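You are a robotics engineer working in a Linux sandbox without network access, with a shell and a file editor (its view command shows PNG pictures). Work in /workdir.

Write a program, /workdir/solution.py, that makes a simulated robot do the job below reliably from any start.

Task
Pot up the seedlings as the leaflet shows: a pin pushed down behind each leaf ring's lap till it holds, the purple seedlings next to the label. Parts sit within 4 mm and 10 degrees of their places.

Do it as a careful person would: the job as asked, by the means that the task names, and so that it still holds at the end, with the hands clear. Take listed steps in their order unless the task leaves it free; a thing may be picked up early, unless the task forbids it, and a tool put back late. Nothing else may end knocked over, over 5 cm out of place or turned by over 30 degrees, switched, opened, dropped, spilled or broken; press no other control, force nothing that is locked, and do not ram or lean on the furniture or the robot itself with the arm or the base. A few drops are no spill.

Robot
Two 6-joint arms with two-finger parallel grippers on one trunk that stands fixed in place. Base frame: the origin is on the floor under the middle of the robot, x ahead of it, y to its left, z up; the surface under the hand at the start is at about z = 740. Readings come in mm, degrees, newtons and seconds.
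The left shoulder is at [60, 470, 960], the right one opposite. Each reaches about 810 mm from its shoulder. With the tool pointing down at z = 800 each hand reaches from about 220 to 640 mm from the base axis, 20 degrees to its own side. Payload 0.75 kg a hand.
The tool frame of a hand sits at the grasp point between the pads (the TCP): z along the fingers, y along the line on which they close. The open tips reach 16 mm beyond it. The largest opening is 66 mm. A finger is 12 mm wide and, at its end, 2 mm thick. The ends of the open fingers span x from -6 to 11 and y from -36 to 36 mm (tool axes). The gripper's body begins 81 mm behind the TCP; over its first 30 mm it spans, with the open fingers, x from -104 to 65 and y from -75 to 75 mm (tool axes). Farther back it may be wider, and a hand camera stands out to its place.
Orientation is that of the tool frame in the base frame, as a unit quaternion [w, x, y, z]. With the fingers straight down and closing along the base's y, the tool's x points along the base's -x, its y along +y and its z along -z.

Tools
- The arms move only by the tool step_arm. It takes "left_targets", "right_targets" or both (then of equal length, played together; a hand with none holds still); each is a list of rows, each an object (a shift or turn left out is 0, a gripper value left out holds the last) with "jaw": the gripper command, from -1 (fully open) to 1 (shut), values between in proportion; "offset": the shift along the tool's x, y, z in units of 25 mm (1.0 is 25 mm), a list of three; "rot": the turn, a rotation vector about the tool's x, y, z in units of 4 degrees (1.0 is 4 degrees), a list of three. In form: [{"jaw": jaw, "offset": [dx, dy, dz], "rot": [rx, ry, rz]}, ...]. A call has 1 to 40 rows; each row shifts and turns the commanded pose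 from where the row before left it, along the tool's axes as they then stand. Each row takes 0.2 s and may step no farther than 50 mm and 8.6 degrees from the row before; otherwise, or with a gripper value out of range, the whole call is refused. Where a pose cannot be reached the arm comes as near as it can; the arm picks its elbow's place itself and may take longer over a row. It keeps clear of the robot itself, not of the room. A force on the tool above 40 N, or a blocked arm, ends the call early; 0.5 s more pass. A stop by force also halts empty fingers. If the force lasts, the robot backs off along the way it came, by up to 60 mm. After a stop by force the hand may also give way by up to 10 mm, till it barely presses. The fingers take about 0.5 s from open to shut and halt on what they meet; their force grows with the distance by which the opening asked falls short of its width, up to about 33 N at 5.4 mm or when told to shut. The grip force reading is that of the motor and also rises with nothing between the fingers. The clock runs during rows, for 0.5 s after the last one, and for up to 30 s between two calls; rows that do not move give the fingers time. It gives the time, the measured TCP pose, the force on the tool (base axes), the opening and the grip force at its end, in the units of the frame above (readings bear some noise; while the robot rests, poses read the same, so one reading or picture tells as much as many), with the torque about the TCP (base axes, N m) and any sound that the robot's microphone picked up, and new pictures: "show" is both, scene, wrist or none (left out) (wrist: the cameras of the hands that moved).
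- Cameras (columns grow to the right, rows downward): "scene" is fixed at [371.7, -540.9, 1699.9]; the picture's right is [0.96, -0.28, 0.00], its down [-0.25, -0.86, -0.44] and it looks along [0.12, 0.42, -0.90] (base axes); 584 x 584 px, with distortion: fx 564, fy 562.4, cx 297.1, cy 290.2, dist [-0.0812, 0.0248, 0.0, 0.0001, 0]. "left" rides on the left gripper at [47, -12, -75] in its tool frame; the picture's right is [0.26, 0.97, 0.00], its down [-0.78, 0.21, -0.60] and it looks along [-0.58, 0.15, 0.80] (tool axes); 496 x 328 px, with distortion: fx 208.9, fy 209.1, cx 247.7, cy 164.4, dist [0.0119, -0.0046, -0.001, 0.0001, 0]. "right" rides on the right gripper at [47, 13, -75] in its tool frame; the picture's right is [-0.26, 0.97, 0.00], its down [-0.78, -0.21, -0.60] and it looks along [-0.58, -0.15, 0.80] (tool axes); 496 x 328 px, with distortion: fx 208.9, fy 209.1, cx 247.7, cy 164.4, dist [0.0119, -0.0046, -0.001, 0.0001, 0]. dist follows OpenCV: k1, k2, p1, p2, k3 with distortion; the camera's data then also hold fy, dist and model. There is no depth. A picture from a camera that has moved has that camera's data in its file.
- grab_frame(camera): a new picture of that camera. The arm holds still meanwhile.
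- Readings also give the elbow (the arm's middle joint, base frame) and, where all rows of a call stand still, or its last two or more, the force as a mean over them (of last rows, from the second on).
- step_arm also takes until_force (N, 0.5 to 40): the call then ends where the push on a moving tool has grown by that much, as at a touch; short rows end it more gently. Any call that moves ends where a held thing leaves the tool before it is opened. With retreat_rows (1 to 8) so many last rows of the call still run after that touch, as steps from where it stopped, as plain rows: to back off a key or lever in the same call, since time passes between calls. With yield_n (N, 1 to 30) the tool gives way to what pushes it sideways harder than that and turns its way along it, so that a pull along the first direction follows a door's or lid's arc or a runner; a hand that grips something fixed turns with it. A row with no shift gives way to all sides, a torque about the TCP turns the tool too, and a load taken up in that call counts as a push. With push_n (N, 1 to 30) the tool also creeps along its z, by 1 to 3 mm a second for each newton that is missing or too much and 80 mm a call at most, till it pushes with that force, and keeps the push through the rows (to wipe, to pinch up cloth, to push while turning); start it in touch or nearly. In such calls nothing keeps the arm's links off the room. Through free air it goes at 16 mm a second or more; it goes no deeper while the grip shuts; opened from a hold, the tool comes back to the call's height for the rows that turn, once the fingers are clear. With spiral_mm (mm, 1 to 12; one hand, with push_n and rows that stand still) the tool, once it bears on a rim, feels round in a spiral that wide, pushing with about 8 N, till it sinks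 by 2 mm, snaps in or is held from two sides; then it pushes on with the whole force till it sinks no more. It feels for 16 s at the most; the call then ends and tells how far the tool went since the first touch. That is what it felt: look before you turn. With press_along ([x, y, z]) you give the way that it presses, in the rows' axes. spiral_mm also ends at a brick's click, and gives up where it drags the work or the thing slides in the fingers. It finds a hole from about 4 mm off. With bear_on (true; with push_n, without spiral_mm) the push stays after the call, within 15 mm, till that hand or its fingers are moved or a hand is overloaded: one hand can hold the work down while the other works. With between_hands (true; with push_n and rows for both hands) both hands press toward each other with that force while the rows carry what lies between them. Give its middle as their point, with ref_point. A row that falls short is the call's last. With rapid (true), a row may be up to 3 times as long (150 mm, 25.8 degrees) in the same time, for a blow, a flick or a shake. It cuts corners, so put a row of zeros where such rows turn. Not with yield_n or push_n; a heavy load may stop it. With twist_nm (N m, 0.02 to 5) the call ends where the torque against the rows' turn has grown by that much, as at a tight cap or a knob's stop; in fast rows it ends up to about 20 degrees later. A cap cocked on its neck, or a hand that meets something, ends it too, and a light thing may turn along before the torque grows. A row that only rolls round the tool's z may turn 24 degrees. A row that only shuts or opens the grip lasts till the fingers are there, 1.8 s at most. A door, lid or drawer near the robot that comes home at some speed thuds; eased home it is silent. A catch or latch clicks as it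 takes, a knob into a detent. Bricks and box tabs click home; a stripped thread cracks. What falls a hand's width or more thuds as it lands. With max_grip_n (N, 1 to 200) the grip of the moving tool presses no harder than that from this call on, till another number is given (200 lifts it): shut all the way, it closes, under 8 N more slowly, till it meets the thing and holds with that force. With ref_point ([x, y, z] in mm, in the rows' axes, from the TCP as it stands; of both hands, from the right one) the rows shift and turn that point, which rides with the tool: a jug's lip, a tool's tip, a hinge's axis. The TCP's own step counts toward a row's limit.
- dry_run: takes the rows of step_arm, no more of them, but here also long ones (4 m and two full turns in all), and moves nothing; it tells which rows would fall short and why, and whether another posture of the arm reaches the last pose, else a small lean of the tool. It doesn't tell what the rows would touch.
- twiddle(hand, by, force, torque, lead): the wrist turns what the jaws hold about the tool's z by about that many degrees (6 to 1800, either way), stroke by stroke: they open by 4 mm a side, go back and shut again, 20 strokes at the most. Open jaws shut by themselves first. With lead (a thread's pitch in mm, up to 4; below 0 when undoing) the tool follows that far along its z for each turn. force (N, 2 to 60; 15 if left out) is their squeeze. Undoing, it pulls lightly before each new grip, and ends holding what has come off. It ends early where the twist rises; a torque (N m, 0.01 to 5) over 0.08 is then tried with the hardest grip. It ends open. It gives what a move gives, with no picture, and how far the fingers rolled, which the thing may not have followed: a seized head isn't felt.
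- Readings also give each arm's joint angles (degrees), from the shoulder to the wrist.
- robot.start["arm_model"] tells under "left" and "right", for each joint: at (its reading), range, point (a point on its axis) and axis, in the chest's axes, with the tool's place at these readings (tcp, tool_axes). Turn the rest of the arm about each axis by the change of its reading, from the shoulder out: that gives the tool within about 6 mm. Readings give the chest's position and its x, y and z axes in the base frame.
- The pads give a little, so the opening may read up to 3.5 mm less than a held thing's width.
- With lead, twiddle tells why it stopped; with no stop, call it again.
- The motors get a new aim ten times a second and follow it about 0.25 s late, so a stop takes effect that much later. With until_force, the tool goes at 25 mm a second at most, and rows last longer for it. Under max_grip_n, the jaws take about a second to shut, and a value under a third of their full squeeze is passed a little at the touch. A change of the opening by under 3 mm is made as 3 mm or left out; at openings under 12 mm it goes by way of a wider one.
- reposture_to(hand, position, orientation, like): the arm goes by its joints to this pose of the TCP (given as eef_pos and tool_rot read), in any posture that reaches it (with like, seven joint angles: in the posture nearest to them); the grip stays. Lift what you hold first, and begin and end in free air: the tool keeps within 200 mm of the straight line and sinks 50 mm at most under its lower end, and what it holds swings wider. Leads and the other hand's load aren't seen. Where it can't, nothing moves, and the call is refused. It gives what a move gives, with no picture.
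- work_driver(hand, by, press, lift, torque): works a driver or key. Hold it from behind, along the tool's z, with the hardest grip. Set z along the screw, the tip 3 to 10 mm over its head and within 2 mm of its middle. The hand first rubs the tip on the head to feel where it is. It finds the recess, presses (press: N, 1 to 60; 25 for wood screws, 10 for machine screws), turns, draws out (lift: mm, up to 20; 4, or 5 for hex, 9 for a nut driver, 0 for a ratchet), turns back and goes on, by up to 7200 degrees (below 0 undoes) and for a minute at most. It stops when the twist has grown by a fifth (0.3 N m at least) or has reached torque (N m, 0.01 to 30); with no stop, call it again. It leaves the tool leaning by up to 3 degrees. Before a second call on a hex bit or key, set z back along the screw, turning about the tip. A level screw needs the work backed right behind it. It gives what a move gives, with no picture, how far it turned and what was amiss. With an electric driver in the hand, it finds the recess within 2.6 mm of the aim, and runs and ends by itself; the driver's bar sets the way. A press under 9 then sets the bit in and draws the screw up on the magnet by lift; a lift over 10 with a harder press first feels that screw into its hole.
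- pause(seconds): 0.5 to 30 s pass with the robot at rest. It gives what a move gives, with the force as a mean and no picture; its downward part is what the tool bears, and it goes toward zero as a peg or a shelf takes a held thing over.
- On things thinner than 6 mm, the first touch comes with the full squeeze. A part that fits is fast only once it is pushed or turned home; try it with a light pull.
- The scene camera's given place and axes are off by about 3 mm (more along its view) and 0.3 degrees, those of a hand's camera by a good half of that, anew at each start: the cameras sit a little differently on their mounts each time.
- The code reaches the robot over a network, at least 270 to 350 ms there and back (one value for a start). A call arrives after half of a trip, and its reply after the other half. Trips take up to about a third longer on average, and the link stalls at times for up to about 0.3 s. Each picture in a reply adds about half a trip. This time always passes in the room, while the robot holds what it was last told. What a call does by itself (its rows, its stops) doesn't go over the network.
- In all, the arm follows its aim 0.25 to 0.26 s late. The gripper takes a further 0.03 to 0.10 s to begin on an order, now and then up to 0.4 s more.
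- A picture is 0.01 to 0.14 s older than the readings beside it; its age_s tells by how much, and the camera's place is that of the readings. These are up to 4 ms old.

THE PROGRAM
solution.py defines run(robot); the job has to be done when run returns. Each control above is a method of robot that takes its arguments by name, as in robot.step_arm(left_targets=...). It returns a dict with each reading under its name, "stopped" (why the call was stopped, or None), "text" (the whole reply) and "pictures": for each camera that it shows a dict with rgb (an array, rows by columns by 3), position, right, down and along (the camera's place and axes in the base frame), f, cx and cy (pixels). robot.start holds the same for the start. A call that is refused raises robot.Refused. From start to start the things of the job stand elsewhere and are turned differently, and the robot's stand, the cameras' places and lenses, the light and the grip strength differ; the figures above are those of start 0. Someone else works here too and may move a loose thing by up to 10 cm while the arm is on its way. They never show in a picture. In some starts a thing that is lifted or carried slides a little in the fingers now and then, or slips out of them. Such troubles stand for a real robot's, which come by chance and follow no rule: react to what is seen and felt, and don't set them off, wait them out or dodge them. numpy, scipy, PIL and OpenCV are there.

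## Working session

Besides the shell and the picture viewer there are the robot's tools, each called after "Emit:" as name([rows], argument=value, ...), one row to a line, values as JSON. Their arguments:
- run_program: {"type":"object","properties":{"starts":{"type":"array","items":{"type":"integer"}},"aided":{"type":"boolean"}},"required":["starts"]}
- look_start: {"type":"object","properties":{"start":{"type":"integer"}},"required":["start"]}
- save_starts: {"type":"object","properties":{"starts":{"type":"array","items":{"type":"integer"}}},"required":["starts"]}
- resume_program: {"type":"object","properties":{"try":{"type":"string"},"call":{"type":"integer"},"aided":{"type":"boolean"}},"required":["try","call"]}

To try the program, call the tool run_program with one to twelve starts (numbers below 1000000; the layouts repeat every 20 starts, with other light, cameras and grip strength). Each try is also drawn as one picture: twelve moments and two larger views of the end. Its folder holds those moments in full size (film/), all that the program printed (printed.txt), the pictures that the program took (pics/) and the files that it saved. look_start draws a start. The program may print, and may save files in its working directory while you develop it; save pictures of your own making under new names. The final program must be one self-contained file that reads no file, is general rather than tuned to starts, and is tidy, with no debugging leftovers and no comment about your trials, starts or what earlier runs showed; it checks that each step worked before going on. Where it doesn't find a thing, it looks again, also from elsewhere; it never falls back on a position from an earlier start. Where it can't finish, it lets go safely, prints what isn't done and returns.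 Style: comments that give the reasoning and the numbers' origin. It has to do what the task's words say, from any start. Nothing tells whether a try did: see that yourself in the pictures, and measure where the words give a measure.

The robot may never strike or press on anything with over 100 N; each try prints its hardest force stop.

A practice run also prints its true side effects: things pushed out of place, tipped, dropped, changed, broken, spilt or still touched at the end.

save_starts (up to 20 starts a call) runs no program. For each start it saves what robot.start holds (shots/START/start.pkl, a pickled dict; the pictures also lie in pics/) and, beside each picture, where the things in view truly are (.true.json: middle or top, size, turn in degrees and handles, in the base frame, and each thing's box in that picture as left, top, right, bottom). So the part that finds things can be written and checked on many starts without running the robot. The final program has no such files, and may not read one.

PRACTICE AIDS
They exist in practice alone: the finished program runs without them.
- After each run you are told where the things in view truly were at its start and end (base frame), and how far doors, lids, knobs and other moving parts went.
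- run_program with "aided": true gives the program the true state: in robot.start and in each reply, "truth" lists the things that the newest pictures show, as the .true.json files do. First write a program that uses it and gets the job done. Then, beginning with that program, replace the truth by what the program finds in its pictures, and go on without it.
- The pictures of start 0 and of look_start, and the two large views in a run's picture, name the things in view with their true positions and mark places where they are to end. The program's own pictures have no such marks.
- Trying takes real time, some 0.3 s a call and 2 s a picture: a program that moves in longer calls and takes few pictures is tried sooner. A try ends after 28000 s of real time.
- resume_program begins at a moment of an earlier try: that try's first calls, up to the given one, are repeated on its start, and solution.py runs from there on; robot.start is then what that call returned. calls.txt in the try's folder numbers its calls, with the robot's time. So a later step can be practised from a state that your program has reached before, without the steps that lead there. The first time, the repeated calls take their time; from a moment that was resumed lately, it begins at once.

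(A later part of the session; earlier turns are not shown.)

```bash
cd /workdir && cat src/s6_pin.py && sed -n 1000,1075p solution.py && sed -n 440,632p solution.py
```

```text
class Pin(Part):
    """Its frame lies at its blunt end, z up along it."""

    NAME, HEIGHT, RADIUS, PERIOD = "pin", 40.0, 1.5, 1
    IN_HAND = np.array([4.0, 0.0, 7.0])  # the pads hold its last 9 mm; 18 stay above the ring
    FACINGS = (165, 150, 135)  # the lap beside it, so the camera sees best where the pocket is narrow
    OPENING, GRIP, CARRY = 24.0, (0.0, 200), 865.0
    LOOK, HOVERS = 35.0, (54.0, 30.0)
    DEPTH = 22.0  # of its point under the ring's rim when it snaps in

    def hulls(self):
        return [self.point(np.r_[circle((0, 0, 0), 2, 6), circle((0, 0, -self.HEIGHT), 2, 6)])]

    def streak(self, view, images, tops, along):
        """For the pin with its blunt end at each of some places: how far it stands out from both sides, that far along it."""
        points = (tops - np.multiply.outer(along, self.axes[:, 2])[:, None])
        side = 3.2 * unit(np.cross(self.axes[:, 2], points - view.eye))
        profiles = np.array([view.read(image, [points, points + side, points - side]) for image in images])
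        return (profiles[:, 0] - profiles[:, 1:].max(1)).max(0)

    def fit(self, view):
        """The pin in its holder, or None: a streak that is brighter or yellower than wood, and ends at the right height."""
        images = [cv2.GaussianBlur(view.rgb @ np.float32(mix), (0, 0), 0.5) / view.around
                  for mix in ([0.2, 0.2, 0.2], [0.65, 0.35, -0.8])]
        tops = view.plan(view.light, self.place, self.place[2], 9, 0.5)[2].reshape(-1, 3)
        shaft, beyond = (self.streak(view, images, tops, along) for along in (np.linspace(1, 15, 6), [-3, -6]))
        score = (shaft.mean(0) - beyond.clip(0).mean(0)) * view.sees(tops)
        return self.put(tops[score.argmax()], self.axes) if score.max() > 5 else None  # bare wood gives 3, a pin 9 or more

    def locate(self, view, gripped=False):
        return self.fit_held(view) if gripped else self.fit(view)

    def fit_held(self, view):
        """The pin in the hand, from where its streak ends and the outline there. None if it isn't seen.

        One picture can't tell how far it sticks out, so that is taken as it was.
        """
        held = self.within(view.tool)
        image = 0.7 * view.warmth - 0.6 * view.greenness + 0.4 * view.light  # pale orange against tray, mat and leaf

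        def body(values):
            top = held.place + [0, values[2] - held.place[1], 0]
            up = unit(top - [*values[:2], held.foot[2]])
            front = unit(np.cross(held.axes[:, 1], up))
            return held.put(top, np.c_[front, np.cross(up, front), up]).carried(view.tool)

        def outline(values):
            pin, curves = body(values), []
            side = unit(np.cross(pin.axes[:, 2], pin.place - view.eye))
            for sign, kind in (-1, "rise"), (1, "fall"):
                shaft, neck, point = (pin.foot + up * pin.axes[:, 2] + sign * radius * side
                                      for up, radius in ((20, self.RADIUS), (7, self.RADIUS), (0, 0.2)))
                curves += [Curve(line(a, b, 8), image, kind, 8, view.whole) for a, b in ((shaft, neck), (neck, point))]
            return curves

        # Light and shade change along the pin, so any clear streak counts the same.
        feet = np.array([[x, y, held.foot[2]] for x in np.arange(-6, 22, 0.5) for y in np.arange(-3, 3.1, 0.5)])
        tops = view.tool.point(feet - held.foot + held.place)
        shaft, beyond = (np.tanh(self.streak(view, [image], tops, self.HEIGHT + along).clip(0) / 30).mean(0)
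                         for along in (np.linspace(-13, -3, 5), np.linspace(1, 9, 5)))
        x, y, _ = feet[(shaft - beyond).argmax()]
        fit = Fit(view, outline, [x, y, y], [1, 1, 1], (2, 1.5, 1.5))
        pin = body(fit.values)
        pin.match = fit
        return pin if fit.share > 0.5 and (shaft - beyond).max() > 0.4 else None

    def contrast(self, view, first, last):
        """How well the stretch between two distances from its blunt end shows, within 2 mm of this pose."""
        tops = view.plan(view.light, self.place, self.place[2], 2, 0.5)[2].reshape(-1, 3)
        return self.streak(view, [view.orange()], tops, np.linspace(first, last, 6)).mean(0).max()

    def stands_in(self, ring, view):
        """Whether it is seen at this pose in a ring's frame. Cameras differ, so a place farther round is the measure."""
        ring = ring.locate(view) or ring
        here, beside = (self.carried(way).contrast(view, 3, 16) for way in (ring, ring.upright(40)))
        return here > max(1.5 * beside, 25)  # a pin shows over twice as well as the leaf's edge

    @classmethod
    def bearing_in(cls, ring, view):
        """How many degrees from the ring's pocket a pin rises above its rim; 0 if none is seen."""
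        angles = np.arange(-30, 31)
        mouths = ring.point([about_z(angle) @ ring.POCKET for angle in angles])
        score = cls(ring.place, ring.axes).streak(view, [view.orange()], mouths, [0, -2, -4, -6]).mean(0)
        return angles[score.argmax()] if score.max() > 30 else 0


                parts.append(part)
        return parts


class Ring(Part):
    """Its frame lies in the middle of its rim, the lap toward -y."""

    NAME, HEIGHT, RADIUS, PERIOD = "ring", 34.0, 19.0, 360
    # It is pinched by its wall, so that it stays round. Deeper than these 7 mm, the wider pads would flatten it.
    IN_HAND = np.array([3.3, -17.8, 9.0])
    FACINGS = (100, 110, 90, 75, 125, 60)  # the fingers beside the lap, which the camera then sees
    OPENING, GRIP, CARRY = 16.0, (0.0, 10), 851.0
    LOOK, HOVERS = 45.0, (38.0, 16.0)
    POCKET = np.array([0.0, -21.0, 0.0])  # middle of the gap behind the lap, 2 mm from its edges
    WALL = 18.25  # radius of the leaf itself
    RIM = circle((0, 0, 0), WALL, 60)  # its pale cut edge
    LAP = np.array([(18.7 + 5.25 * np.cos(np.radians(90 * a / 24)) ** 2) * heading(a - 90)
                    for a in np.linspace(-17, 17, 13)])

    def hulls(self):
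        return [self.point(np.r_[circle((0, 0, 0), 20, 16), circle((0, 0, -self.HEIGHT), 20, 16), self.LAP])]

    def foot_edges(self, eye, lap_known):
        """The stretches of its foot that show from a place: through its opening, and outside, away from the lap."""
        eye, bearings = self.local(eye), np.arange(-100, 260, 6)
        outward = np.array([heading(b) for b in bearings])
        points = self.WALL * outward - self.HEIGHT * UP
        inside = np.linalg.norm(points + (eye - points) * self.HEIGHT / (self.HEIGHT + eye[2]), axis=1) < self.WALL - 2
        outside = (outward @ eye > 25) & (np.abs(wrap(bearings + 100)) > 42) & lap_known
        for shown, kind in (inside, "rise"), (outside, "fall"):
            stretches, count = ndimage.label(shown)
            yield from ((points[stretches == n], kind) for n in range(1, count + 1) if (stretches == n).sum() > 3)

    def fit(self, view, spread=(8, 8, 3, 1, 1), reaches=(8, 5, 3), lap_known=False, gripped=False, loose=False):
        """The ring as the picture shows it, or None. If its lap isn't seen, `sure` is false and the yaw is kept."""
        if loose:
            spread, reaches = (8, 8, 8, 12, 12), (10, 6, 4, 3, 2)

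        def shaped(points, values):
            return self.moved(values).squashed(points, view, values[6] / (2 * self.RADIUS))

        def rim(values):
            return [Curve(shaped(self.RIM, values), view.light, "line", 5)]

        def lap(values):
            return [Curve(shaped(self.LAP, values), view.light, "line", 4)]

        # The last value says by how much the fingers squash the ring.
        doubt = 1.0 if gripped else 0.01
        fit = Fit(view, rim, np.zeros(7), [*spread, 0.01, doubt], reaches)
        # An empty collar has a pale rim, too, but no green wall. Seen from above, only the wall's lower part shows.
        wall = shaped(np.r_[self.RIM - 5 * UP, self.RIM - 20 * UP], fit.values)
        if fit.share < 0.7 or fit.seen.sum() < 18 or view.read(view.leaf(), wall) @ view.sees(wall) < 6:
            return None
        yaws = np.arange(-24, 25, 2) if lap_known else np.arange(-180, 180, 3)
        start = max((np.r_[fit.values[:5], yaw, fit.values[6]] for yaw in yaws), key=lambda v: strength(view, lap(v), 4))
        both = Fit(view, lambda v: rim(v) + lap(v), np.r_[np.zeros(5), start[5], 0], [*spread, 10, doubt], (2, 1.5), start)
        share, seen = both.share_of(1)
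        sure = seen >= 8 and share > (0.6 if abs(start[5]) < 20 else 0.75)  # less will do where it is expected
        fit = both if sure else fit
        # The rim alone hardly tells the tilt, and it is the foot that has to enter the collar.
        edges, leafy = list(self.moved(fit.values).foot_edges(view.eye, sure)), view.greenness + view.warmth / 2
        whole = Fit(view, lambda v: rim(v) + [Curve(shaped(points, v), leafy, kind, 3) for points, kind in edges],
                    fit.values, [*spread[:3], 6, 6, 0.01, doubt], (9, 6, 3, 2, 2))
        share, seen = whole.share_of(1, 1 + len(edges))
        fit = whole if share > 0.6 and seen >= 10 and whole.share > 0.7 else fit
        ring = self.moved(fit.values)
        ring.sure, ring.match = sure, fit
        return ring

    def fit_held(self, view):
        return self.fit(view, (3, 3, 2, 1.5, 1.5), lap_known=True, gripped=True)

    @classmethod
    def search(cls, view, centre, half, level=BOARD):
        """Upright rings round a place: a pale circle of the right size with darker green in it."""
        self.move(target - axes @ in_tool, axes, step)
        self.trim(in_tool, target, within)

    def ease(self, in_tool, mouth, depth):
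        """Let a point of the tool sink into a hole in the smallest steps that friction allows, lined up before each.

        1.2 N are a step of 2 or 3 mm in free air. It ends early where 3 N more don't move the
        point, or half of that at the hole's mouth, where it may stand on an edge.
        """
        target, load, enough = mouth - depth * UP, 1.2, 1.2
        for _ in range(25):
            above = self.point(in_tool)[2] - mouth[2]
            if above < -depth or load > enough + (1.5 if -2 < above < 3.5 else 3):
                break
            arc = self.jacobian(in_tool)[:, 1]  # the shoulder's arc leads inward, so each step starts farther out
            aim = target + 1.3 * arc / arc[2]
            self.trim(in_tool, aim, 0.7, np.inf, 3)
            height = self.point(in_tool)[2]
            self.bear(in_tool, aim, load)
            load, enough = (load, load) if self.point(in_tool)[2] < height - 0.8 else (load + 0.65, enough)

    def press(self, in_tool, target, most):
        """Push a point of the tool down to a target, or until a snap is heard or it bears `most` newtons.

        Sending the tool deeper would not do: under load the shoulder lags behind and the wrist
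        doesn't, which swings the tips out by half the lag. So the load is put on shoulder and
        elbow in small steps, and the wrist keeps the point over the target.
        """
        load, self.snapped = 0.0, False
        for _ in range(50):
            if self.snapped or load > most or self.point(in_tool)[2] < target[2]:
                break
            arc = self.jacobian(in_tool)[:, 1]
            self.bear(in_tool, target + arc / arc[2], 1.5 + 1.2 * load)
            load = max((self.command - self.joints - self.lead(self.joints, 1))[1] / self.give(in_tool)[1], 0)
        for rest in np.arange(load - 6, 0, -6):
            self.bear(in_tool, target, rest)

    def give(self, in_tool):
        """Degrees by which shoulder and elbow yield to each newton from below."""
        return -np.degrees(self.jacobian(in_tool)[2]) * [0, 1, 1, 0, 0, 0] / STIFFNESS

    def bear(self, in_tool, target, load):
        """Hold a point of the tool over a target, and bear down on it with a load."""
        miss, change = (target - self.point(in_tool))[:2], np.zeros(6)
        if np.linalg.norm(miss) > 0.7:
            change[3:5] = np.linalg.solve(self.jacobian(in_tool)[:2, 3:5], miss)
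        way = np.r_[0, 1, 0, np.clip(change[3:5] / 0.1, -1, 1), 0]
        command = self.joints + change + self.lead(self.joints, way) + load * self.give(in_tool)
        self.send([(self.command + command) / 2, command])

    def jaws(self, opening, force=200, rows=4):
        self.opening = opening
        self.send([self.command] * rows, max_grip_n=force)

    def look(self):
        return self.send([self.command], look=True)


# ---------------------------------------------------------------------------
# Pictures, and fitting known outlines to them
# ---------------------------------------------------------------------------
# Outline of the finger on the tool's +y side when fully open, in the tool frame: a point
# on its back, the two corners of its end and a point on its inner edge.
FINGER = np.array([[12.1, 44.25, -5.0], [8.9, 33.1, 14.5], [-0.65, 32.5, 13.1], [-10.6, 35.3, -15.0]])
# Its root, generously, for masking it out of pictures.
FINGER_ROOT = np.array([[17.0, 80.0, -40.0], [-22.0, 34.0, -55.0], [17.0, 33.0, -45.0], [-22.0, 90.0, -55.0]])


def camera_axes(picture):
    u, _, vt = np.linalg.svd(np.c_[picture["right"], picture["down"], picture["along"]])
    return u @ vt


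def sample(image, pixels):
    return ndimage.map_coordinates(image, [pixels[..., 1], pixels[..., 0]], order=1, mode="nearest")


class View:
    """A hand camera's picture, with the pose of the hand that took it."""

    def __init__(self, arm):
        picture = arm.reply["pictures"][arm.side]
        self.arm, self.joints, self.width = arm, arm.joints, arm.width
        self.rgb = cv2.GaussianBlur(np.asarray(picture["rgb"], np.float32), (0, 0), 0.6)
        self.focal = np.array([picture["f"], picture["fy"]])
        self.centre = np.array([picture["cx"], picture["cy"]])
        self.distortion = np.array(picture["dist"], float)
        self.correct()
        # Measures in per cent of the brightness, so that exposure does not matter. Colour is
        # divided by the neighbourhood's brightness: a pixel's own would shift the edges.
        red, green, blue = np.moveaxis(self.rgb, 2, 0)
        grey = self.rgb.mean(2)
        self.around = around = (cv2.GaussianBlur(grey, (0, 0), 6) + 25) / 100
        self.light = grey / around
        self.greenness = cv2.GaussianBlur(green - red, (0, 0), 0.7) / around
        self.warmth = cv2.GaussianBlur(red - blue, (0, 0), 0.5) / around
        self.whole = np.zeros(self.light.shape, np.float32)
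        self.whole[3:-3, 3:-3] = 1
        self.free = self.whole.copy()
        for sign in (-1, 1):
            finger = (np.r_[FINGER, FINGER_ROOT] - [0, (OPEN - self.width) / 2, 0]) * [1, sign, 1]
            self.hide(self.tool.point(finger), 4)
        self.fingers = self.free == 0

    def correct(self):
        """Place the camera by what is now known of the arm."""
        self.tool = Body(*self.arm.pose_at(self.joints))
        self.eye, self.axes = self.tool.point(self.arm.mount), self.tool.axes @ self.arm.mount_axes

    def project(self, points):
        local = (np.asarray(points, float) - self.eye) @ self.axes
        flat = np.clip(local[..., :2] / np.maximum(local[..., 2:], 1.0), -20, 20)
        x, y = flat[..., 0], flat[..., 1]
        r = np.minimum(x * x + y * y, 3.0)  # the lens model holds inside the picture only
        k1, k2, p1, p2, k3 = self.distortion
        gain = 1 + r * (k1 + r * (k2 + r * k3))
        return np.stack([x * gain + 2 * p1 * x * y + p2 * (r + 2 * x * x),
                         y * gain + p1 * (r + 2 * y * y) + 2 * p2 * x * y], -1) * self.focal + self.centre

    def read(self, image, points):
        return sample(image, self.project(points))

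    def ray(self, pixels):
        pixels = np.asarray(pixels, float)
        matrix = np.array([[self.focal[0], 0, self.centre[0]], [0, self.focal[1], self.centre[1]], [0, 0, 1]])
        flat = cv2.undistortPoints(pixels.reshape(-1, 1, 2), matrix, self.distortion)[:, 0]
        return unit(np.c_[flat, np.ones(len(flat))] @ self.axes.T).reshape(pixels.shape[:-1] + (3,))

    def on_level(self, pixels, z):
        ray = self.ray(pixels)
        return self.eye + ray * (z - self.eye[2]) / np.minimum(ray[..., 2:], -1e-3)

    def silhouette(self, points, margin=0):
        """Mask of the convex body that the points span."""
        mask = np.zeros(self.light.shape, np.uint8)
        hull = cv2.convexHull(np.round(self.project(points)).astype(np.int32))
        cv2.fillConvexPoly(mask, hull, 1)
        if margin:
            cv2.polylines(mask, [hull], True, 1, 2 * margin)
        return mask > 0

    def hide(self, points, margin=2):
        """Leave a body that is in the way out of all that is measured from now on."""
        self.free[self.silhouette(points, margin)] = 0

    def grey(self, image):
        """What a colour measure reads on grey in this light: the fingers are grey."""
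        return float(np.median(image[self.fingers]))

    def orange(self):
        """An image in which a pin stands out from rings and tray by 50 or more, and a leaf's pale edge by 15."""
        return self.warmth - 2 * self.greenness

    def leaf(self):
        """1 where the picture has the warm green of leaves: wood has no more green than the mean of its red and
        blue, and the mat's green is bluish."""
        red, green, blue = np.moveaxis(self.balanced(), 2, 0)
        return ((green > 1.2 * (red + blue) / 2) & (red > blue)).astype(np.float32)

    def wood(self):
        return ((self.warmth > self.grey(self.warmth) + 10) & (self.greenness < self.grey(self.greenness) - 3)).astype(np.float32)

    def tint(self, colour):
        """High where the picture has the colour of green leaves, purple leaves or the yellow label."""
        red, green, blue = np.moveaxis(self.balanced(), 2, 0)
        return {"green": np.minimum(green - red, red - blue), "purple": np.minimum(red, blue) - green,
                "yellow": np.minimum(red, green) - blue}[colour] / self.around

    def tinted(self, colour, least):
        """1 where that tint reaches a level, and where such places surround a white glare, as on a glossy leaf."""
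        plain = self.tint(colour) > least
        return np.float32(plain | ndimage.binary_closing(plain, iterations=12) & (self.rgb.max(2) > 240))

    def balanced(self):
        """The picture without the camera's colour cast."""
        cast = np.array([np.median(self.rgb[..., c][self.fingers] / self.rgb[self.fingers].mean(1).clip(1))
                         for c in range(3)])
        return self.rgb / cast

    def sees(self, points):
        return self.read(self.free, points) > 0.99

    def plan(self, image, centre, z, half, cell):
        """An image as seen from straight above on the level z; rows run along x."""
        steps = np.arange(-half, half + cell / 2, cell)
        x, y = np.meshgrid(centre[0] + steps, centre[1] + steps, indexing="ij")
        grid = np.stack([x, y, np.full_like(x, z)], -1)
        pixels = self.project(grid).astype(np.float32)
        seen = cv2.remap(self.free, pixels, None, cv2.INTER_NEAREST, borderValue=0) > 0
        return cv2.remap(image, pixels, None, cv2.INTER_LINEAR), seen, grid
```

```bash
cd /workdir && cat dev/mk.sh dev/off.py dev/e20.py dev/e36.py dev/e37.py dev/sub.py dev/crop.py; grep -l "outside the lap" runs/*/printed.txt
```

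```text
#!/bin/sh
cd /workdir; cat src/s*.py > solution.py; [ -n "$1" ] && cat dev/dbg.py dev/$1.py >> solution.py; python3 -m py_compile solution.py && echo built
"""offline helpers: load the source parts and saved views"""
import glob,pickle,json,sys,numpy as np,cv2
open('/workdir/tmp/all.py','w').write(''.join(open(f).read() for f in sorted(glob.glob('/workdir/src/s*.py'))))
exec(compile(open('/workdir/tmp/all.py').read(),'/workdir/tmp/all.py','exec'))
class FakeRobot:
    def __init__(s,start): s.start=pickle.load(open(f'/workdir/shots/{start%20}/start.pkl','rb')) if isinstance(start,int) else start
def truth(start):
    out={}
    for c in('scene','left','right'):
        for t in json.load(open(f'/workdir/shots/{start%20}/pics/000_{c}.true.json'))['things']: out[(t['name'],tuple(t['centre']))]=t
    return list(out.values())
def pic(fn):
    c=json.load(open(fn+'.json'));c['rgb']=cv2.imread(fn+'.png')[...,::-1].copy();c['position']=np.array(c['position']);return c
def load(arm,fn,width=66): return View(arm,{'pictures':{arm.side:pic(fn)},arm.side+'_width':width})
def draw(view,fit=None,pts=(),sc=2,crop=None,gain=1,text=None,mask=False):
    im=np.clip(view.rgb[...,::-1]*gain,0,255).astype(np.uint8)
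    if mask: im[view.free<.5,0]=160
    im=cv2.resize(im,None,fx=sc,fy=sc,interpolation=cv2.INTER_CUBIC)
    def dot(u,col):
        if np.abs(u).max()<3000: cv2.circle(im,(int(round(((u[0]+.5)*sc-.5)*16)),int(round(((u[1]+.5)*sc-.5)*16))),17,col,-1,cv2.LINE_AA,4)
    for f in (fit if isinstance(fit,list) else [fit] if fit else []):
        for u,h,s in zip(view.project(np.concatenate([c.points for c in f.curves])),f.hit,f.seen):
            if s: dot(u,(255,255,0) if h else (0,0,255))
    for P in pts:
        for u in view.project(np.atleast_2d(P)): dot(u,(255,0,255))
    if crop: im=im[int(crop[1]*sc):int(crop[3]*sc),int(crop[0]*sc):int(crop[2]*sc)].copy()
    if text is not None: cv2.putText(im,str(text),(3,14),0,.5,(0,255,255))
    return im
def sheet(ims,cols,fn='/workdir/tmp/a.png'):
    h=max(i.shape[0] for i in ims);w=max(i.shape[1] for i in ims)
    ims=[cv2.copyMakeBorder(i,0,h-i.shape[0],0,w-i.shape[1],0) for i in ims]
    while len(ims)%cols: ims.append(np.zeros_like(ims[0]))
    cv2.imwrite(fn,np.vstack([np.hstack(ims[i:i+cols]) for i in range(0,len(ims),cols)]))
np.set_printoptions(precision=2,suppress=True,linewidth=170)
def view_of(arm,reply): arm.read(reply);return View(arm)
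def views_of(run,side,tag=None):
    d=pickle.load(open(f'/workdir/runs/{run}/log.pkl','rb'));arm=Arm(FakeRobot(d['start']),side)
    L=[l for l in d['log'] if l['side']==side];V=[view_of(arm,l['reply']) for l in L]
    for v,l in zip(V,L): v.log=l
    calibrate_mount(arm,V)
    return arm,[v for v in V if tag in(None,v.log['tag'])]

def calibrated(st,side):
    t=[t for t in truth(st) if 'tray' in t['name']][0];pose=np.array([*t['centre'][:2],t['yaw']])
    arm,V=views_of(f'010_start{st}',side);S=[(v,fit_tray(v,pose,True)) for v in V if v.log['tag']=='tray']
    p,_=calibrate(arm,[s for s in S if s[1]][:7]);arm.error[6:8]+=pose[:2]-p[:2];[v.correct() for v in V];return arm,V

class Run:
    """views of a run with the calibration they had then"""
    def __init__(s,name):
        d=pickle.load(open(glob.glob(f'/workdir/runs/{name}*/log.pkl')[0],'rb'));s.log=d['log'];s.start=d['start'];s.robot=FakeRobot(d['start'])
    def __getitem__(s,n):
        l=s.log[n];arm=Arm(s.robot,l['side']);arm.error=l['error'];arm.mount=l['mount'];v=view_of(arm,l['reply']);v.log=l;v.n=n;return v
    def tagged(s,tag): return [s[n] for n,l in enumerate(s.log) if tag in l['tag']]
def tr(v,key): return [t for t in v.log['reply'].get('truth',[]) if key in t['name']]
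def bundle(views,model,shared,spread,poses,reaches=(5,3,2,2)):
    """shared shape values + 6 free values per view; model(view_index, pose, shared)"""
    x=np.array(shared,float);P=np.array(poses,float);ns=len(x);spread=np.array(spread,float);x0=x.copy();k=P.shape[1]
    for reach in reaches:
        rows=[];b=[]
        for i,v in enumerate(views):
            pr=lambda y:v.project(np.concatenate([c.points for c in model(i,y[ns:],y[:ns])]));y=np.r_[x,P[i]]
            f,nn,seen,m=(np.concatenate(p) for p in zip(*(c.search(v,reach) for c in model(i,P[i],x))))
            h=pr(y);J=np.array([((pr(y+d)-h)*nn).sum(1)/.02 for d in np.eye(len(y))*.02]).T[m]
            A=np.zeros((len(J),ns+k*len(views)));A[:,:ns]=J[:,:ns];A[:,ns+k*i:ns+k*i+k]=J[:,ns:];rows.append(A);b.append(((f-h)*nn).sum(1)[m])
        A=np.vstack(rows);b=np.concatenate(b);ch=np.zeros(A.shape[1]);sc=max(.35,reach/4);pri=np.r_[spread,np.full(P.size,30.)]
        for _ in range(8):
            w=1/(1+((b-A@ch)/sc)**2)/(2*sc)**2;N=A.T@(A*w[:,None])+np.diag(pri**-2.);ch=np.linalg.solve(N,A.T@(w*b)+np.r_[(x0-x)/spread**2,np.zeros(P.size)])
        x=x+ch[:ns];P=P+ch[ns:].reshape(P.shape)
    return x,P,np.sqrt(np.diag(np.linalg.inv(N)))[:ns],np.median(np.abs(b-A@ch))
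def multi(views,model,guess,spread,reaches=(6,4,2.5,2,2)):
    x=np.array(guess,float);spread=np.array(spread,float)
    for reach in reaches:
        A=[];b=[]
        for v in views:
            pr=lambda y:v.project(np.concatenate([c.points for c in model(v,y)]))
            f,nn,seen,m=(np.concatenate(p) for p in zip(*(c.search(v,reach) for c in model(v,x))))
            h=pr(x);A.append(np.array([((pr(x+d)-h)*nn).sum(1)/.02 for d in np.eye(len(x))*.02]).T[m]);b.append(((f-h)*nn).sum(1)[m])
        A=np.vstack(A);b=np.concatenate(b);ch=np.zeros(len(x));sc=max(.4,reach/4)
        for _ in range(8):
            w=1/(1+((b-A@ch)/sc)**2)/(2*sc)**2;N=A.T@(A*w[:,None])+np.diag(spread**-2.);ch=np.linalg.solve(N,A.T@(w*b)+(guess-x)/spread**2)
        x=x+ch
    return x,np.sqrt(np.diag(np.linalg.inv(N))),np.median(np.abs(b-A@ch)),len(b)
def raw(run,n,side='left',width=1.2):
    """a view from a clean run's picture, with the nominal calibration"""
    c=pic(f'/workdir/runs/{run}/pics/{n:03d}_{side}');arm=Arm(FakeRobot(int(run.split('start')[1])),side)
    axes=camera_axes(c)@arm.mount_axes.T;arm.joints=arm.inverse(c['position']-axes@arm.mount,axes);arm.width=width;arm.reply={'pictures':{side:c}};v=View(arm);v.n=n;return v
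def view_with(arm,run,n,width=66):
    c=pic(f'/workdir/runs/{run}/pics/{n:03d}_{arm.side}');axes=camera_axes(c)@arm.mount_axes.T
    arm.joints=arm.inverse(c['position']-axes@arm.mount0,axes);arm.width=width;arm.reply={'pictures':{arm.side:c}};v=View(arm);v.n=n;return v
def rebuilt(run):
    """a Job calibrated from a clean run's first pictures"""
    st=int(run.split('start')[1]);start=pickle.load(open(f'/workdir/shots/{st}/start.pkl','rb'));j=Job(FakeRobot(start));A=[]
    for arm in j.right,j.left:
        arm.mount0=arm.mount.copy()
        N=sorted(int(f.split('/')[-1][:3]) for f in glob.glob(f'/workdir/runs/{run}/pics/*_{arm.side}.png'))[1:10]
        V=[view_with(arm,run,n) for n in N];tray=search_tray(V[0]).values[:3];calibrate_mount(arm,V)
        for _ in range(2):
            S=[]
            for v in V[:7]:
                v.correct();f=fit_tray(v,tray,rough=True) or search_tray(v)
                if f: f.values[2]=tray[2]+wrap(f.values[2]-tray[2]);S.append((v,f));tray,m=calibrate(arm,S)
        tray,_=calibrate(arm,[s for s,x in zip(S,m) if x<6]);print(arm.side,len(S),m.max().round(1),arm.error);[v.correct() for v in V];A+=V
    j.tray=tray;j.mat=Mat(A,tray);j.goal=j.work_place();return j,start
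def _pack(o):
    if isinstance(o,(Job,Arm,Mat,Body)): return ('OBJ',type(o).__name__,{k:_pack(v) for k,v in vars(o).items() if k not in('robot','match','reply','view')})
    if isinstance(o,dict): return {k:_pack(v) for k,v in o.items()}
    if isinstance(o,list): return [_pack(v) for v in o]
    return o
UNTIL=None
KEY={'ring':'ring','pin':'pin','seedling':'seedl','label':'label'}
def _sh(self,a,r):
    arm=a[0];r=arm.source;return (arm.held.NAME,'at',B(r),'true',tru(arm,KEY[r.NAME],r.place),'lean %.0f'%tilt_of(-arm.axes[:,2]),'w',arm.width)
trace(Job,'take',_sh)
trace(Job,'carry',lambda s,a,r:(a[0].held.place.round(1),turn_of(a[0].held.axes.T@a[0].axes.T@a[1].axes).round(1),'sh %.2f'%a[0].held.match.share if hasattr(a[0].held,'match') else '','w',a[0].width))
trace(Job,'track_tray',lambda s,a,r:(None if r is None else round(r,1),s.tray.round(1)))
trace(Job,'check',lambda s,a,r:(a[1].NAME,a[2],B(s.seated[a[1].NAME,a[2]]),'true',tru(a[0],KEY[a[1].NAME],s.on_tray(a[1]).place),'tray',[(t['centre'],t['yaw']) for t in things(a[0].reply,'tray')]))
trace(Job,'relay_place',lambda s,a,r:B(r))
trace(Job,'find',lambda s,a,r:(r.NAME,r.colour,B(r),len(s.loose)))
trace(Arm,"press",lambda s,a,r:(s.snapped,(s.point(a[0])-a[1]).round(1)))
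trace(Arm,"ease",lambda s,a,r:(s.point(a[0])-a[1]).round(1))
trace(Job,'see_board')
_fs=fit_slot
def fit_slot(v,t):
    r=_fs(v,t);log('slot',t,None if r is None else r-t);return r
trace(Job,'see_ring',lambda s,a,r:r and (B(r),r.sure,'tip in ring',r.local(a[0].arm.point(a[0].arm.held.foot)).round(1)))
_be=Arm.bear
def _bear(self,in_tool,target,load):
    _be(self,in_tool,target,load);log('  bear z %.1f load %.1f'%(self.point(in_tool)[2],load),(self.point(in_tool)-target).round(1),'lag %.1f'%((self.command-self.joints-self.lead(self.joints,1))[1]/self.give(in_tool)[1]),'F',self.force[2],'w',self.width)
Arm.bear=_bear
logtrims()
for _n in ('tray',*KEY):
    def _mk(name,f):
        def wrapper(self,k):
            log('##',name,k,'t=%.0f'%max(self.left.reply['time'],self.right.reply['time']))
            try: f(self,k)
            except Trouble as e: log('FAILED',name,k,e);raise
            if not any(n==name for n,_ in self.undone()):
                checkpoint(self,name,self.left.robot)
                if name==UNTIL: raise Done()
        return wrapper
    setattr(Job,'seat_'+_n,_mk(_n,getattr(Job,'seat_'+_n)))
class Done(Exception): pass
_run=run
def run(robot):
    try:
        if robot.start['time']<1: return _run(robot)
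        j=restore(robot);j.goal=j.goal if j.goal is not None else j.tray.copy()
        j.work()
        for a in j.left,j.right: j.leave(a)
    except Done: pass
    except Trouble as e: log('TROUBLE',e)
    finally: dump(robot)
_lo=Ring.locate
def _loc(self,view,gripped=False):
    r=_lo(self,view,gripped)
    if gripped and self.foot[2]<COLLAR: log('INCOLLAR',r and (round(r.tilt,1),(view.tool.axes.T@r.axes[:,2]).round(2),(view.tool.axes.T@(r.foot-self.foot)).round(1)),tru(view.arm,'ring',self.place))
    return r
Ring.locate=_loc
trace(Pin,'contrast',lambda s,a,r:(a[1],round(float(r)),a[0].n))
_slo=Seedling.locate
def _sloc(self,view,gripped=False):
    r=_slo(self,view,gripped)
    if gripped and self.foot[2]<TABLE+5: log('ONMAT',B(r),tru(view.arm,'seedl',self.place))
    return r
Seedling.locate=_sloc
def T(a,tag):
    r=a.robot.grab_frame(camera='left')
    log(tag,a.place.round(1),'w',a.width,'g',a.reply['left_grip_force'],[(t['name'][-4:],t['centre'],t['yaw'],t['tilt']) for t in r['truth'] if apart(t['centre'],a.place)<25 and 'pin' not in t['name']])
_jw=Arm.jaws
def _jaws(self,o,*a,**k):
    T(self,'before');_jw(self,o,*a,**k);T(self,f'jaws {o}')
Arm.jaws=_jaws
def run(robot):
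    s=pickle.load(open('/workdir/tmp/109_start154.pk','rb'));j=_unpack(s[0]);robot.first=s[2];j.failures=collections.Counter()
    for a in j.left,j.right: a.robot=robot;a.read(robot.start);a.command=a.joints.copy()
    a=j.left;a.opening=48
    try:
        T(a,'start');log(tilt_of(-a.axes[:,2]))
        a.reposture(a.place,a.axes)
        j.turn_ring_back(a,2,a.look());T(a,'end')
    except Trouble as e: log('TROUBLE',e)
    finally: dump(robot)
def T(a,tag):
    r=a.robot.grab_frame(camera='left')
    log(tag,a.place.round(1),'w',a.width,'g',a.reply['left_grip_force'],[(t['name'][-4:],t['centre'],t['yaw'],t['tilt']) for t in r['truth'] if apart(t['centre'],a.place)<25 and 'pin' not in t['name']])
def run(robot):
    s=pickle.load(open('/workdir/tmp/109_start154.pk','rb'));j=_unpack(s[0]);robot.first=s[2];j.failures=collections.Counter()
    for a in j.left,j.right: a.robot=robot;a.read(robot.start);a.command=a.joints.copy()
    a=j.left;a.opening=48
    try:
        a.reposture(a.place,a.axes)
        v=a.look();v.hide(j.on_tray(j.seated["seedling", 2]).hulls()[1], 1);ring=j.on_tray(ring_seat(2)).fit(v, (2, 2, 2, 0.5, 0.5), lap_known=True)
        middle=at(TIP,0)
        for k,twist in enumerate((10,10,-10,-10,5,5,-5,10)):
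            a.move(ring.place + 20 * UP - a.axes @ middle);a.bring(middle, ring.place+[0,(0,1.5,-1.5)[k%3],0], a.axes)
            T(a,f'== {twist}')
            a.jaws(42);t=a.reply['time'];a.jaws(35,rows=1);log('  w',a.width,a.reply['left_grip_force'],a.reply['time']-t);a.read(robot.pause(seconds=1));T(a,' held')
            a.follow([a.joints-[0,0,0,0,0,s*twist] for s in eased(abs(twist)/2)],free=False);T(a,' turned')
            a.jaws(38.5,rows=1);a.jaws(48,rows=3);T(a,' free')
    except Trouble as e: log('TROUBLE',e)
    finally: dump(robot)
def sub(fn,*pairs):
    import glob
    fn=glob.glob('/workdir/src/'+fn+'*.py')[0] if '/' not in fn else fn
    s=open(fn).read()
    for a,b in pairs:
        assert a in s,(fn,a)
        s=s.replace(a,b)
    open(fn,'w').write(s)
import sys,cv2,json,numpy as np
# crop.py RUN side x0 y0 x1 y1 scale cols n...
run,side=sys.argv[1:3];x0,y0,x1,y1=map(int,sys.argv[3:7]);sc=float(sys.argv[7]);cols=int(sys.argv[8]);ims=[]
for n in map(int,sys.argv[9:]):
    f=f'/workdir/runs/{run}/pics/{n:03d}_{side}.png';im=cv2.resize(cv2.imread(f)[y0:y1,x0:x1],None,fx=sc,fy=sc,interpolation=cv2.INTER_CUBIC)
    cv2.putText(im,f"{n} {np.round(json.load(open(f[:-3]+'json'))['position']).astype(int)}",(3,14),0,.45,(0,255,255));ims.append(im)
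while len(ims)%cols: ims.append(np.zeros_like(ims[0]))
cv2.imwrite('/workdir/tmp/a.png',np.vstack([np.hstack(ims[i:i+cols]) for i in range(0,len(ims),cols)]))
runs/094_start102/printed.txt
runs/116_start160/printed.txt
```

```bash
cd /workdir && python3 dev/crop.py 116_start160 left 160 50 310 170 4 3 199 208 210 230 237 238
```

```text
(no output)
```

View /workdir/tmp/a.png

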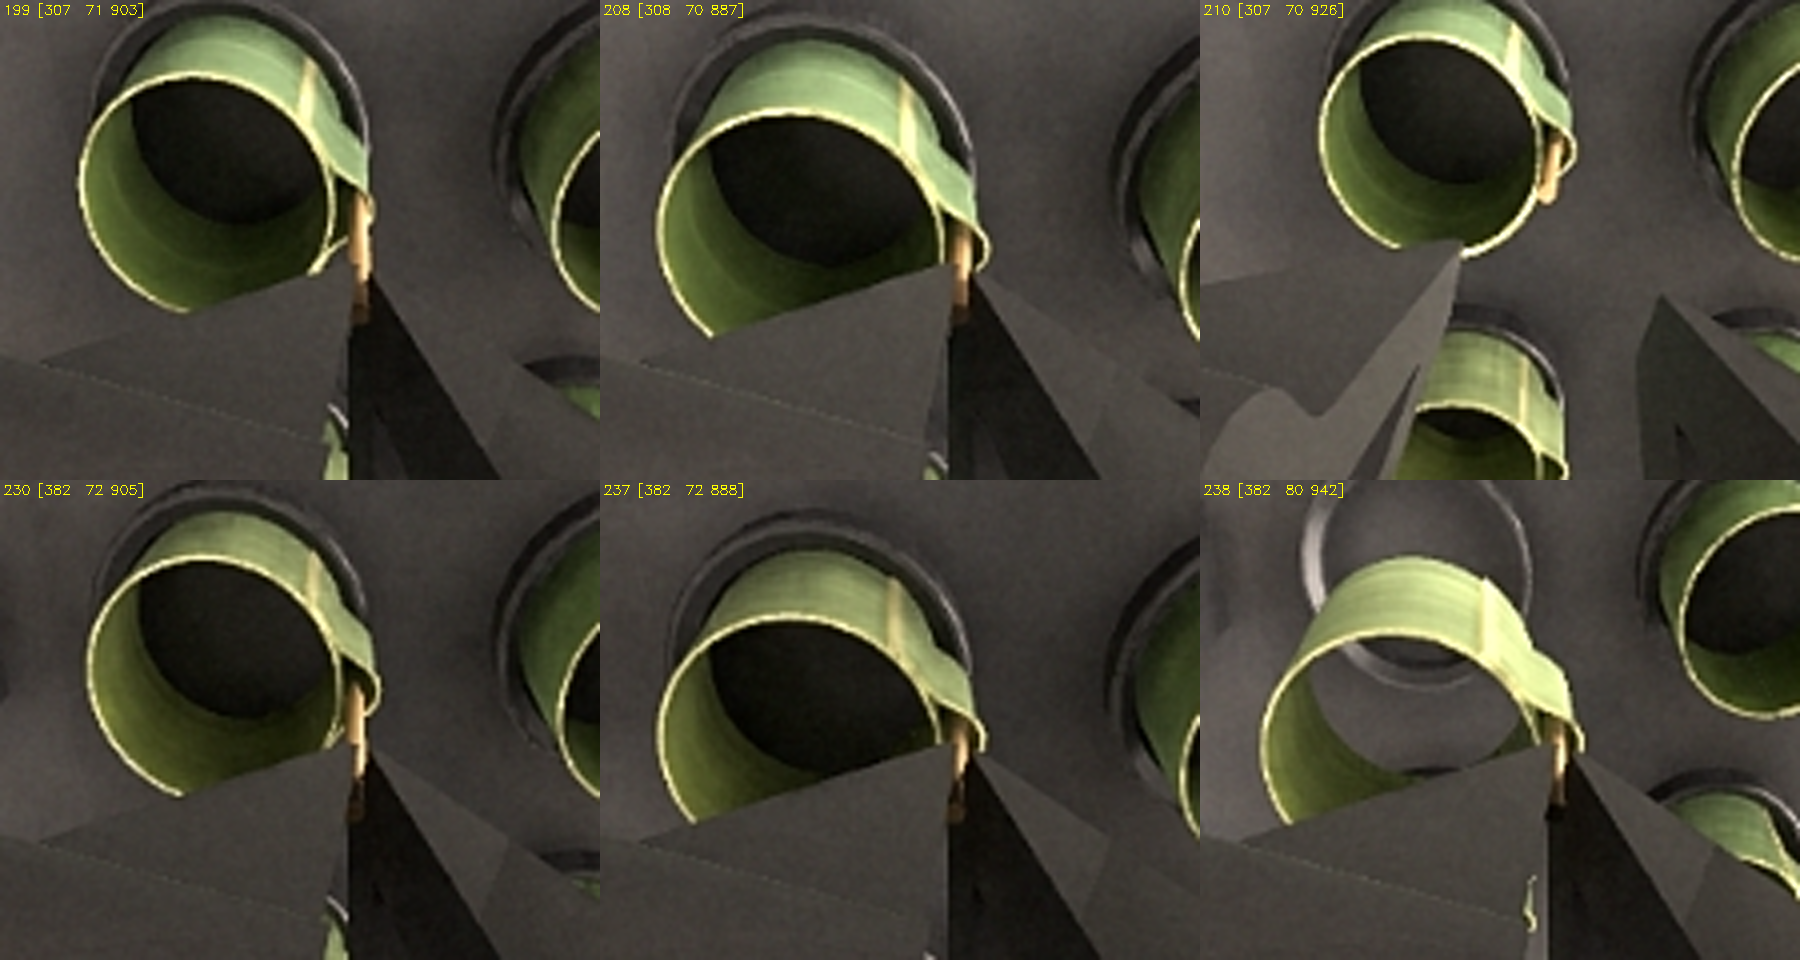

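```bash
cd /workdir && cat dev/dbg.py; grep -n -B14 -A14 "outside the lap" runs/094_start102/printed.txt | cut -c1-220 | head -70; ls runs/094_start102; sed -n 1,33p solution.py; grep -n "^SEAT\|^COLLAR\|^PLATE\|COLLAR =\|COLLAR," solution.py | head
```

```text
np.set_printoptions(precision=2,suppress=True,linewidth=200)
_dbg=open('dbg.txt','w')
def log(*a): print(*a,file=_dbg,flush=True)
def things(r,key): return [t for t in r['truth'] if key in t['name']]
def say(a,tag=''):
    log(tag,'t=%.1f'%a.reply['time'],a.side[0],a.place,'F',a.force,'w',a.width,'g',a.reply[a.side+'_grip_force'],'cmd-q',a.command-a.joints,a.reply['stopped'])
import pickle
LOG=[]
_vi=View.__init__
def _view_init(self,arm):
    _vi(self,arm);self.n=len(LOG)
    import inspect
    tag='/'.join(f.function for f in inspect.stack()[2:8] if f.function not in('send','follow','travel','move','look','run','<listcomp>','<module>','wrapper'))
    LOG.append(dict(side=arm.side,tag=tag,reply=arm.reply,error=arm.error.copy(),mount=arm.mount.copy()));log('  view',self.n,tag,'t=%.0f'%arm.reply['time'])
View.__init__=_view_init
def trace(cls,name,show=lambda self,a,r:r):
    f=getattr(cls,name)
    def wrapper(self,*a,**k):
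        try: r=f(self,*a,**k)
        except Trouble as e: log(name,'TROUBLE',e);raise
        log(name,show(self,a,r));return r
    setattr(cls,name,wrapper)
_rd=Arm.read
def _read(self,reply):
    _rd(self,reply);self.force=np.array(reply[self.side+'_force'],float)
    if reply.get('stopped'): log(' STOP',self.side,reply['stopped'][:90],self.place,self.width,reply[self.side+'_grip_force'])
    for w in ('click','thud','crack','snap'):
        if w in reply.get('text',''):
            i=reply['text'].index(w);log(' SOUND',reply['text'][max(0,i-60):i+60].replace('\n',' '))
Arm.read=_read
def _pack(o):
    if isinstance(o,(Job,Arm,Mat,Body)): return ('OBJ',type(o).__name__,{k:_pack(v) for k,v in vars(o).items() if k not in('robot','match','reply','view')})
    if isinstance(o,dict): return {k:_pack(v) for k,v in o.items()}
    if isinstance(o,list): return [_pack(v) for v in o]
    return o
def _unpack(o):
    if isinstance(o,tuple) and len(o)==3 and isinstance(o[0],str) and o[0]=='OBJ':
        x=object.__new__(globals()[o[1]]);vars(x).update({k:_unpack(v) for k,v in o[2].items()});return x
    if isinstance(o,dict): return {k:_unpack(v) for k,v in o.items()}
    if isinstance(o,list): return [_unpack(v) for v in o]
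    return o
def checkpoint(j,name,robot):
    t=max(j.left.reply['time'],j.right.reply['time'])
    pickle.dump((_pack(j),t,vars(robot).get('first',robot.start)),open(name+'.state','wb'));log('CHECKPOINT',name,'t=%.1f'%t)
def restore(robot):
    import glob
    best=None
    for f in sorted(glob.glob('/workdir/runs/*/*.state')):
        s=pickle.load(open(f,'rb'))
        if np.abs(s[0][2]['left'][2]['joints']-Arm.__dict__['inverse'](_unpack(s[0][2]['left']),*_pose(robot.start,'left'))).max()<0.6 and abs(s[1]-robot.start['time'])<8 and (best is None or abs(s[1]-robot.start['time'])<=abs(best[1]-robot.start['time'])): best=s;log('state',f)
    j=_unpack(best[0]);robot.first=best[2];j.failures=collections.Counter()
    for k,v in vars(Job(type('R',(),{'start':best[2]}))).items(): vars(j).setdefault(k,v)
    for a in j.left,j.right:
        for k,v in vars(Arm(type('R',(),{'start':best[2]}),a.side)).items(): vars(a).setdefault(k,v)
        a.robot=robot;a.read(robot.start)
    return j
def _pose(reply,side):
    w,*v=unit(np.array(reply[side+'_tool_rot']));return np.array(reply[side+'_eef_pos']),turn(unit(np.array(v))*2*np.degrees(np.arctan2(np.linalg.norm(v),w)))
def dump(robot): pickle.dump(dict(start=vars(robot).get('first',robot.start),log=LOG),open('log.pkl','wb'))
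def B(b): return None if b is None else (b.place.round(1),round(float(b.yaw),1),round(b.tilt,1))
def tru(arm,key,near):
    T=[t for t in arm.reply.get('truth',[]) if key in t['name']]
    if not T: return None
    t=min(T,key=lambda t:apart(t['centre'],near));return (t['centre'],t['yaw'],t['tilt']) if apart(t['centre'],near)<45 else None
_fo=Arm.follow
_mv=open('moves.txt','w')
def _follow(self,path,*a,**k):
    q0=self.joints.copy();r=_fo(self,path,*a,**k)
    print('t=%.0f'%self.reply['time'],self.side[0],'want',path[-1]-q0,'short',path[-1]-self.joints,'mid',self.leads.mean(0),file=_mv,flush=True);return r
Arm.follow=_follow
def logtrims():
    _tr=Arm.trim
    def _trim(self,in_tool,target,*a,**k):
        m0=target-self.point(in_tool);t0=self.reply['time'];_tr(self,in_tool,target,*a,**k);log(' trim',m0,'->',target-self.point(in_tool),'%.1fs'%(self.reply['time']-t0))
    Arm.trim=_trim
1:pin 5: the pin has gone down outside the lap
2-pin 5: the ring sits 15.3 mm and 4 degrees off
3-ring 5: the ring is no longer where it was
4-ring 5: no ring is seen
5-ring 5: no ring is seen
6-ring 5: no ring is seen
7-ring 5: no ring is seen
8-ring 5: no ring is seen
9-Giving up: no ring is seen
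10-Not done: ring 5, pin 5, pin 6, seedling 1, seedling 2, seedling 3, seedling 4, seedling 5, seedling 6, label 1, last look 1
calls.txt
film
film.png
pics
printed.txt
solution.py
"""Pot up six seedlings as the leaflet shows.

The leaflet's steps are: the tray, a leaf ring in each of its six collars, a pin behind each
ring's lap, three purple seedlings in the row at the label's slot, three green ones in the
other row, and the label.

Rings and pins stand on a board to the left of the mat, seedlings and label on one to its
right. The tray is first slid to where the left hand can work upright over all its collars.
The right hand passes the seedlings on by way of the mat, and puts in the label.

The arms' readings are off by more than a pin allows. So both arms are calibrated on the
tray, and every part is measured with the hand's camera three times: before it is gripped,
in the fingers together with its seat, and after it is let go. A step that fails is begun
anew from what is then seen.
"""
import collections
import contextlib
import copy
import itertools
import re

import cv2
import numpy as np
from scipy import ndimage
from scipy.optimize import least_squares

# ---------------------------------------------------------------------------
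# Small geometry helpers. Lengths are in mm and angles in degrees throughout.
# ---------------------------------------------------------------------------
UP = np.array([0.0, 0.0, 1.0])
DOWN = np.diag([-1.0, 1.0, -1.0])  # fingers straight down, camera on the robot's side


776:PLATE = TABLE + 12  # top of the tray's plate, whose edge is 8 mm thick
777:COLLAR = PLATE + 10
778:SEAT = PLATE + 2  # what stands in a collar rests at this height
```

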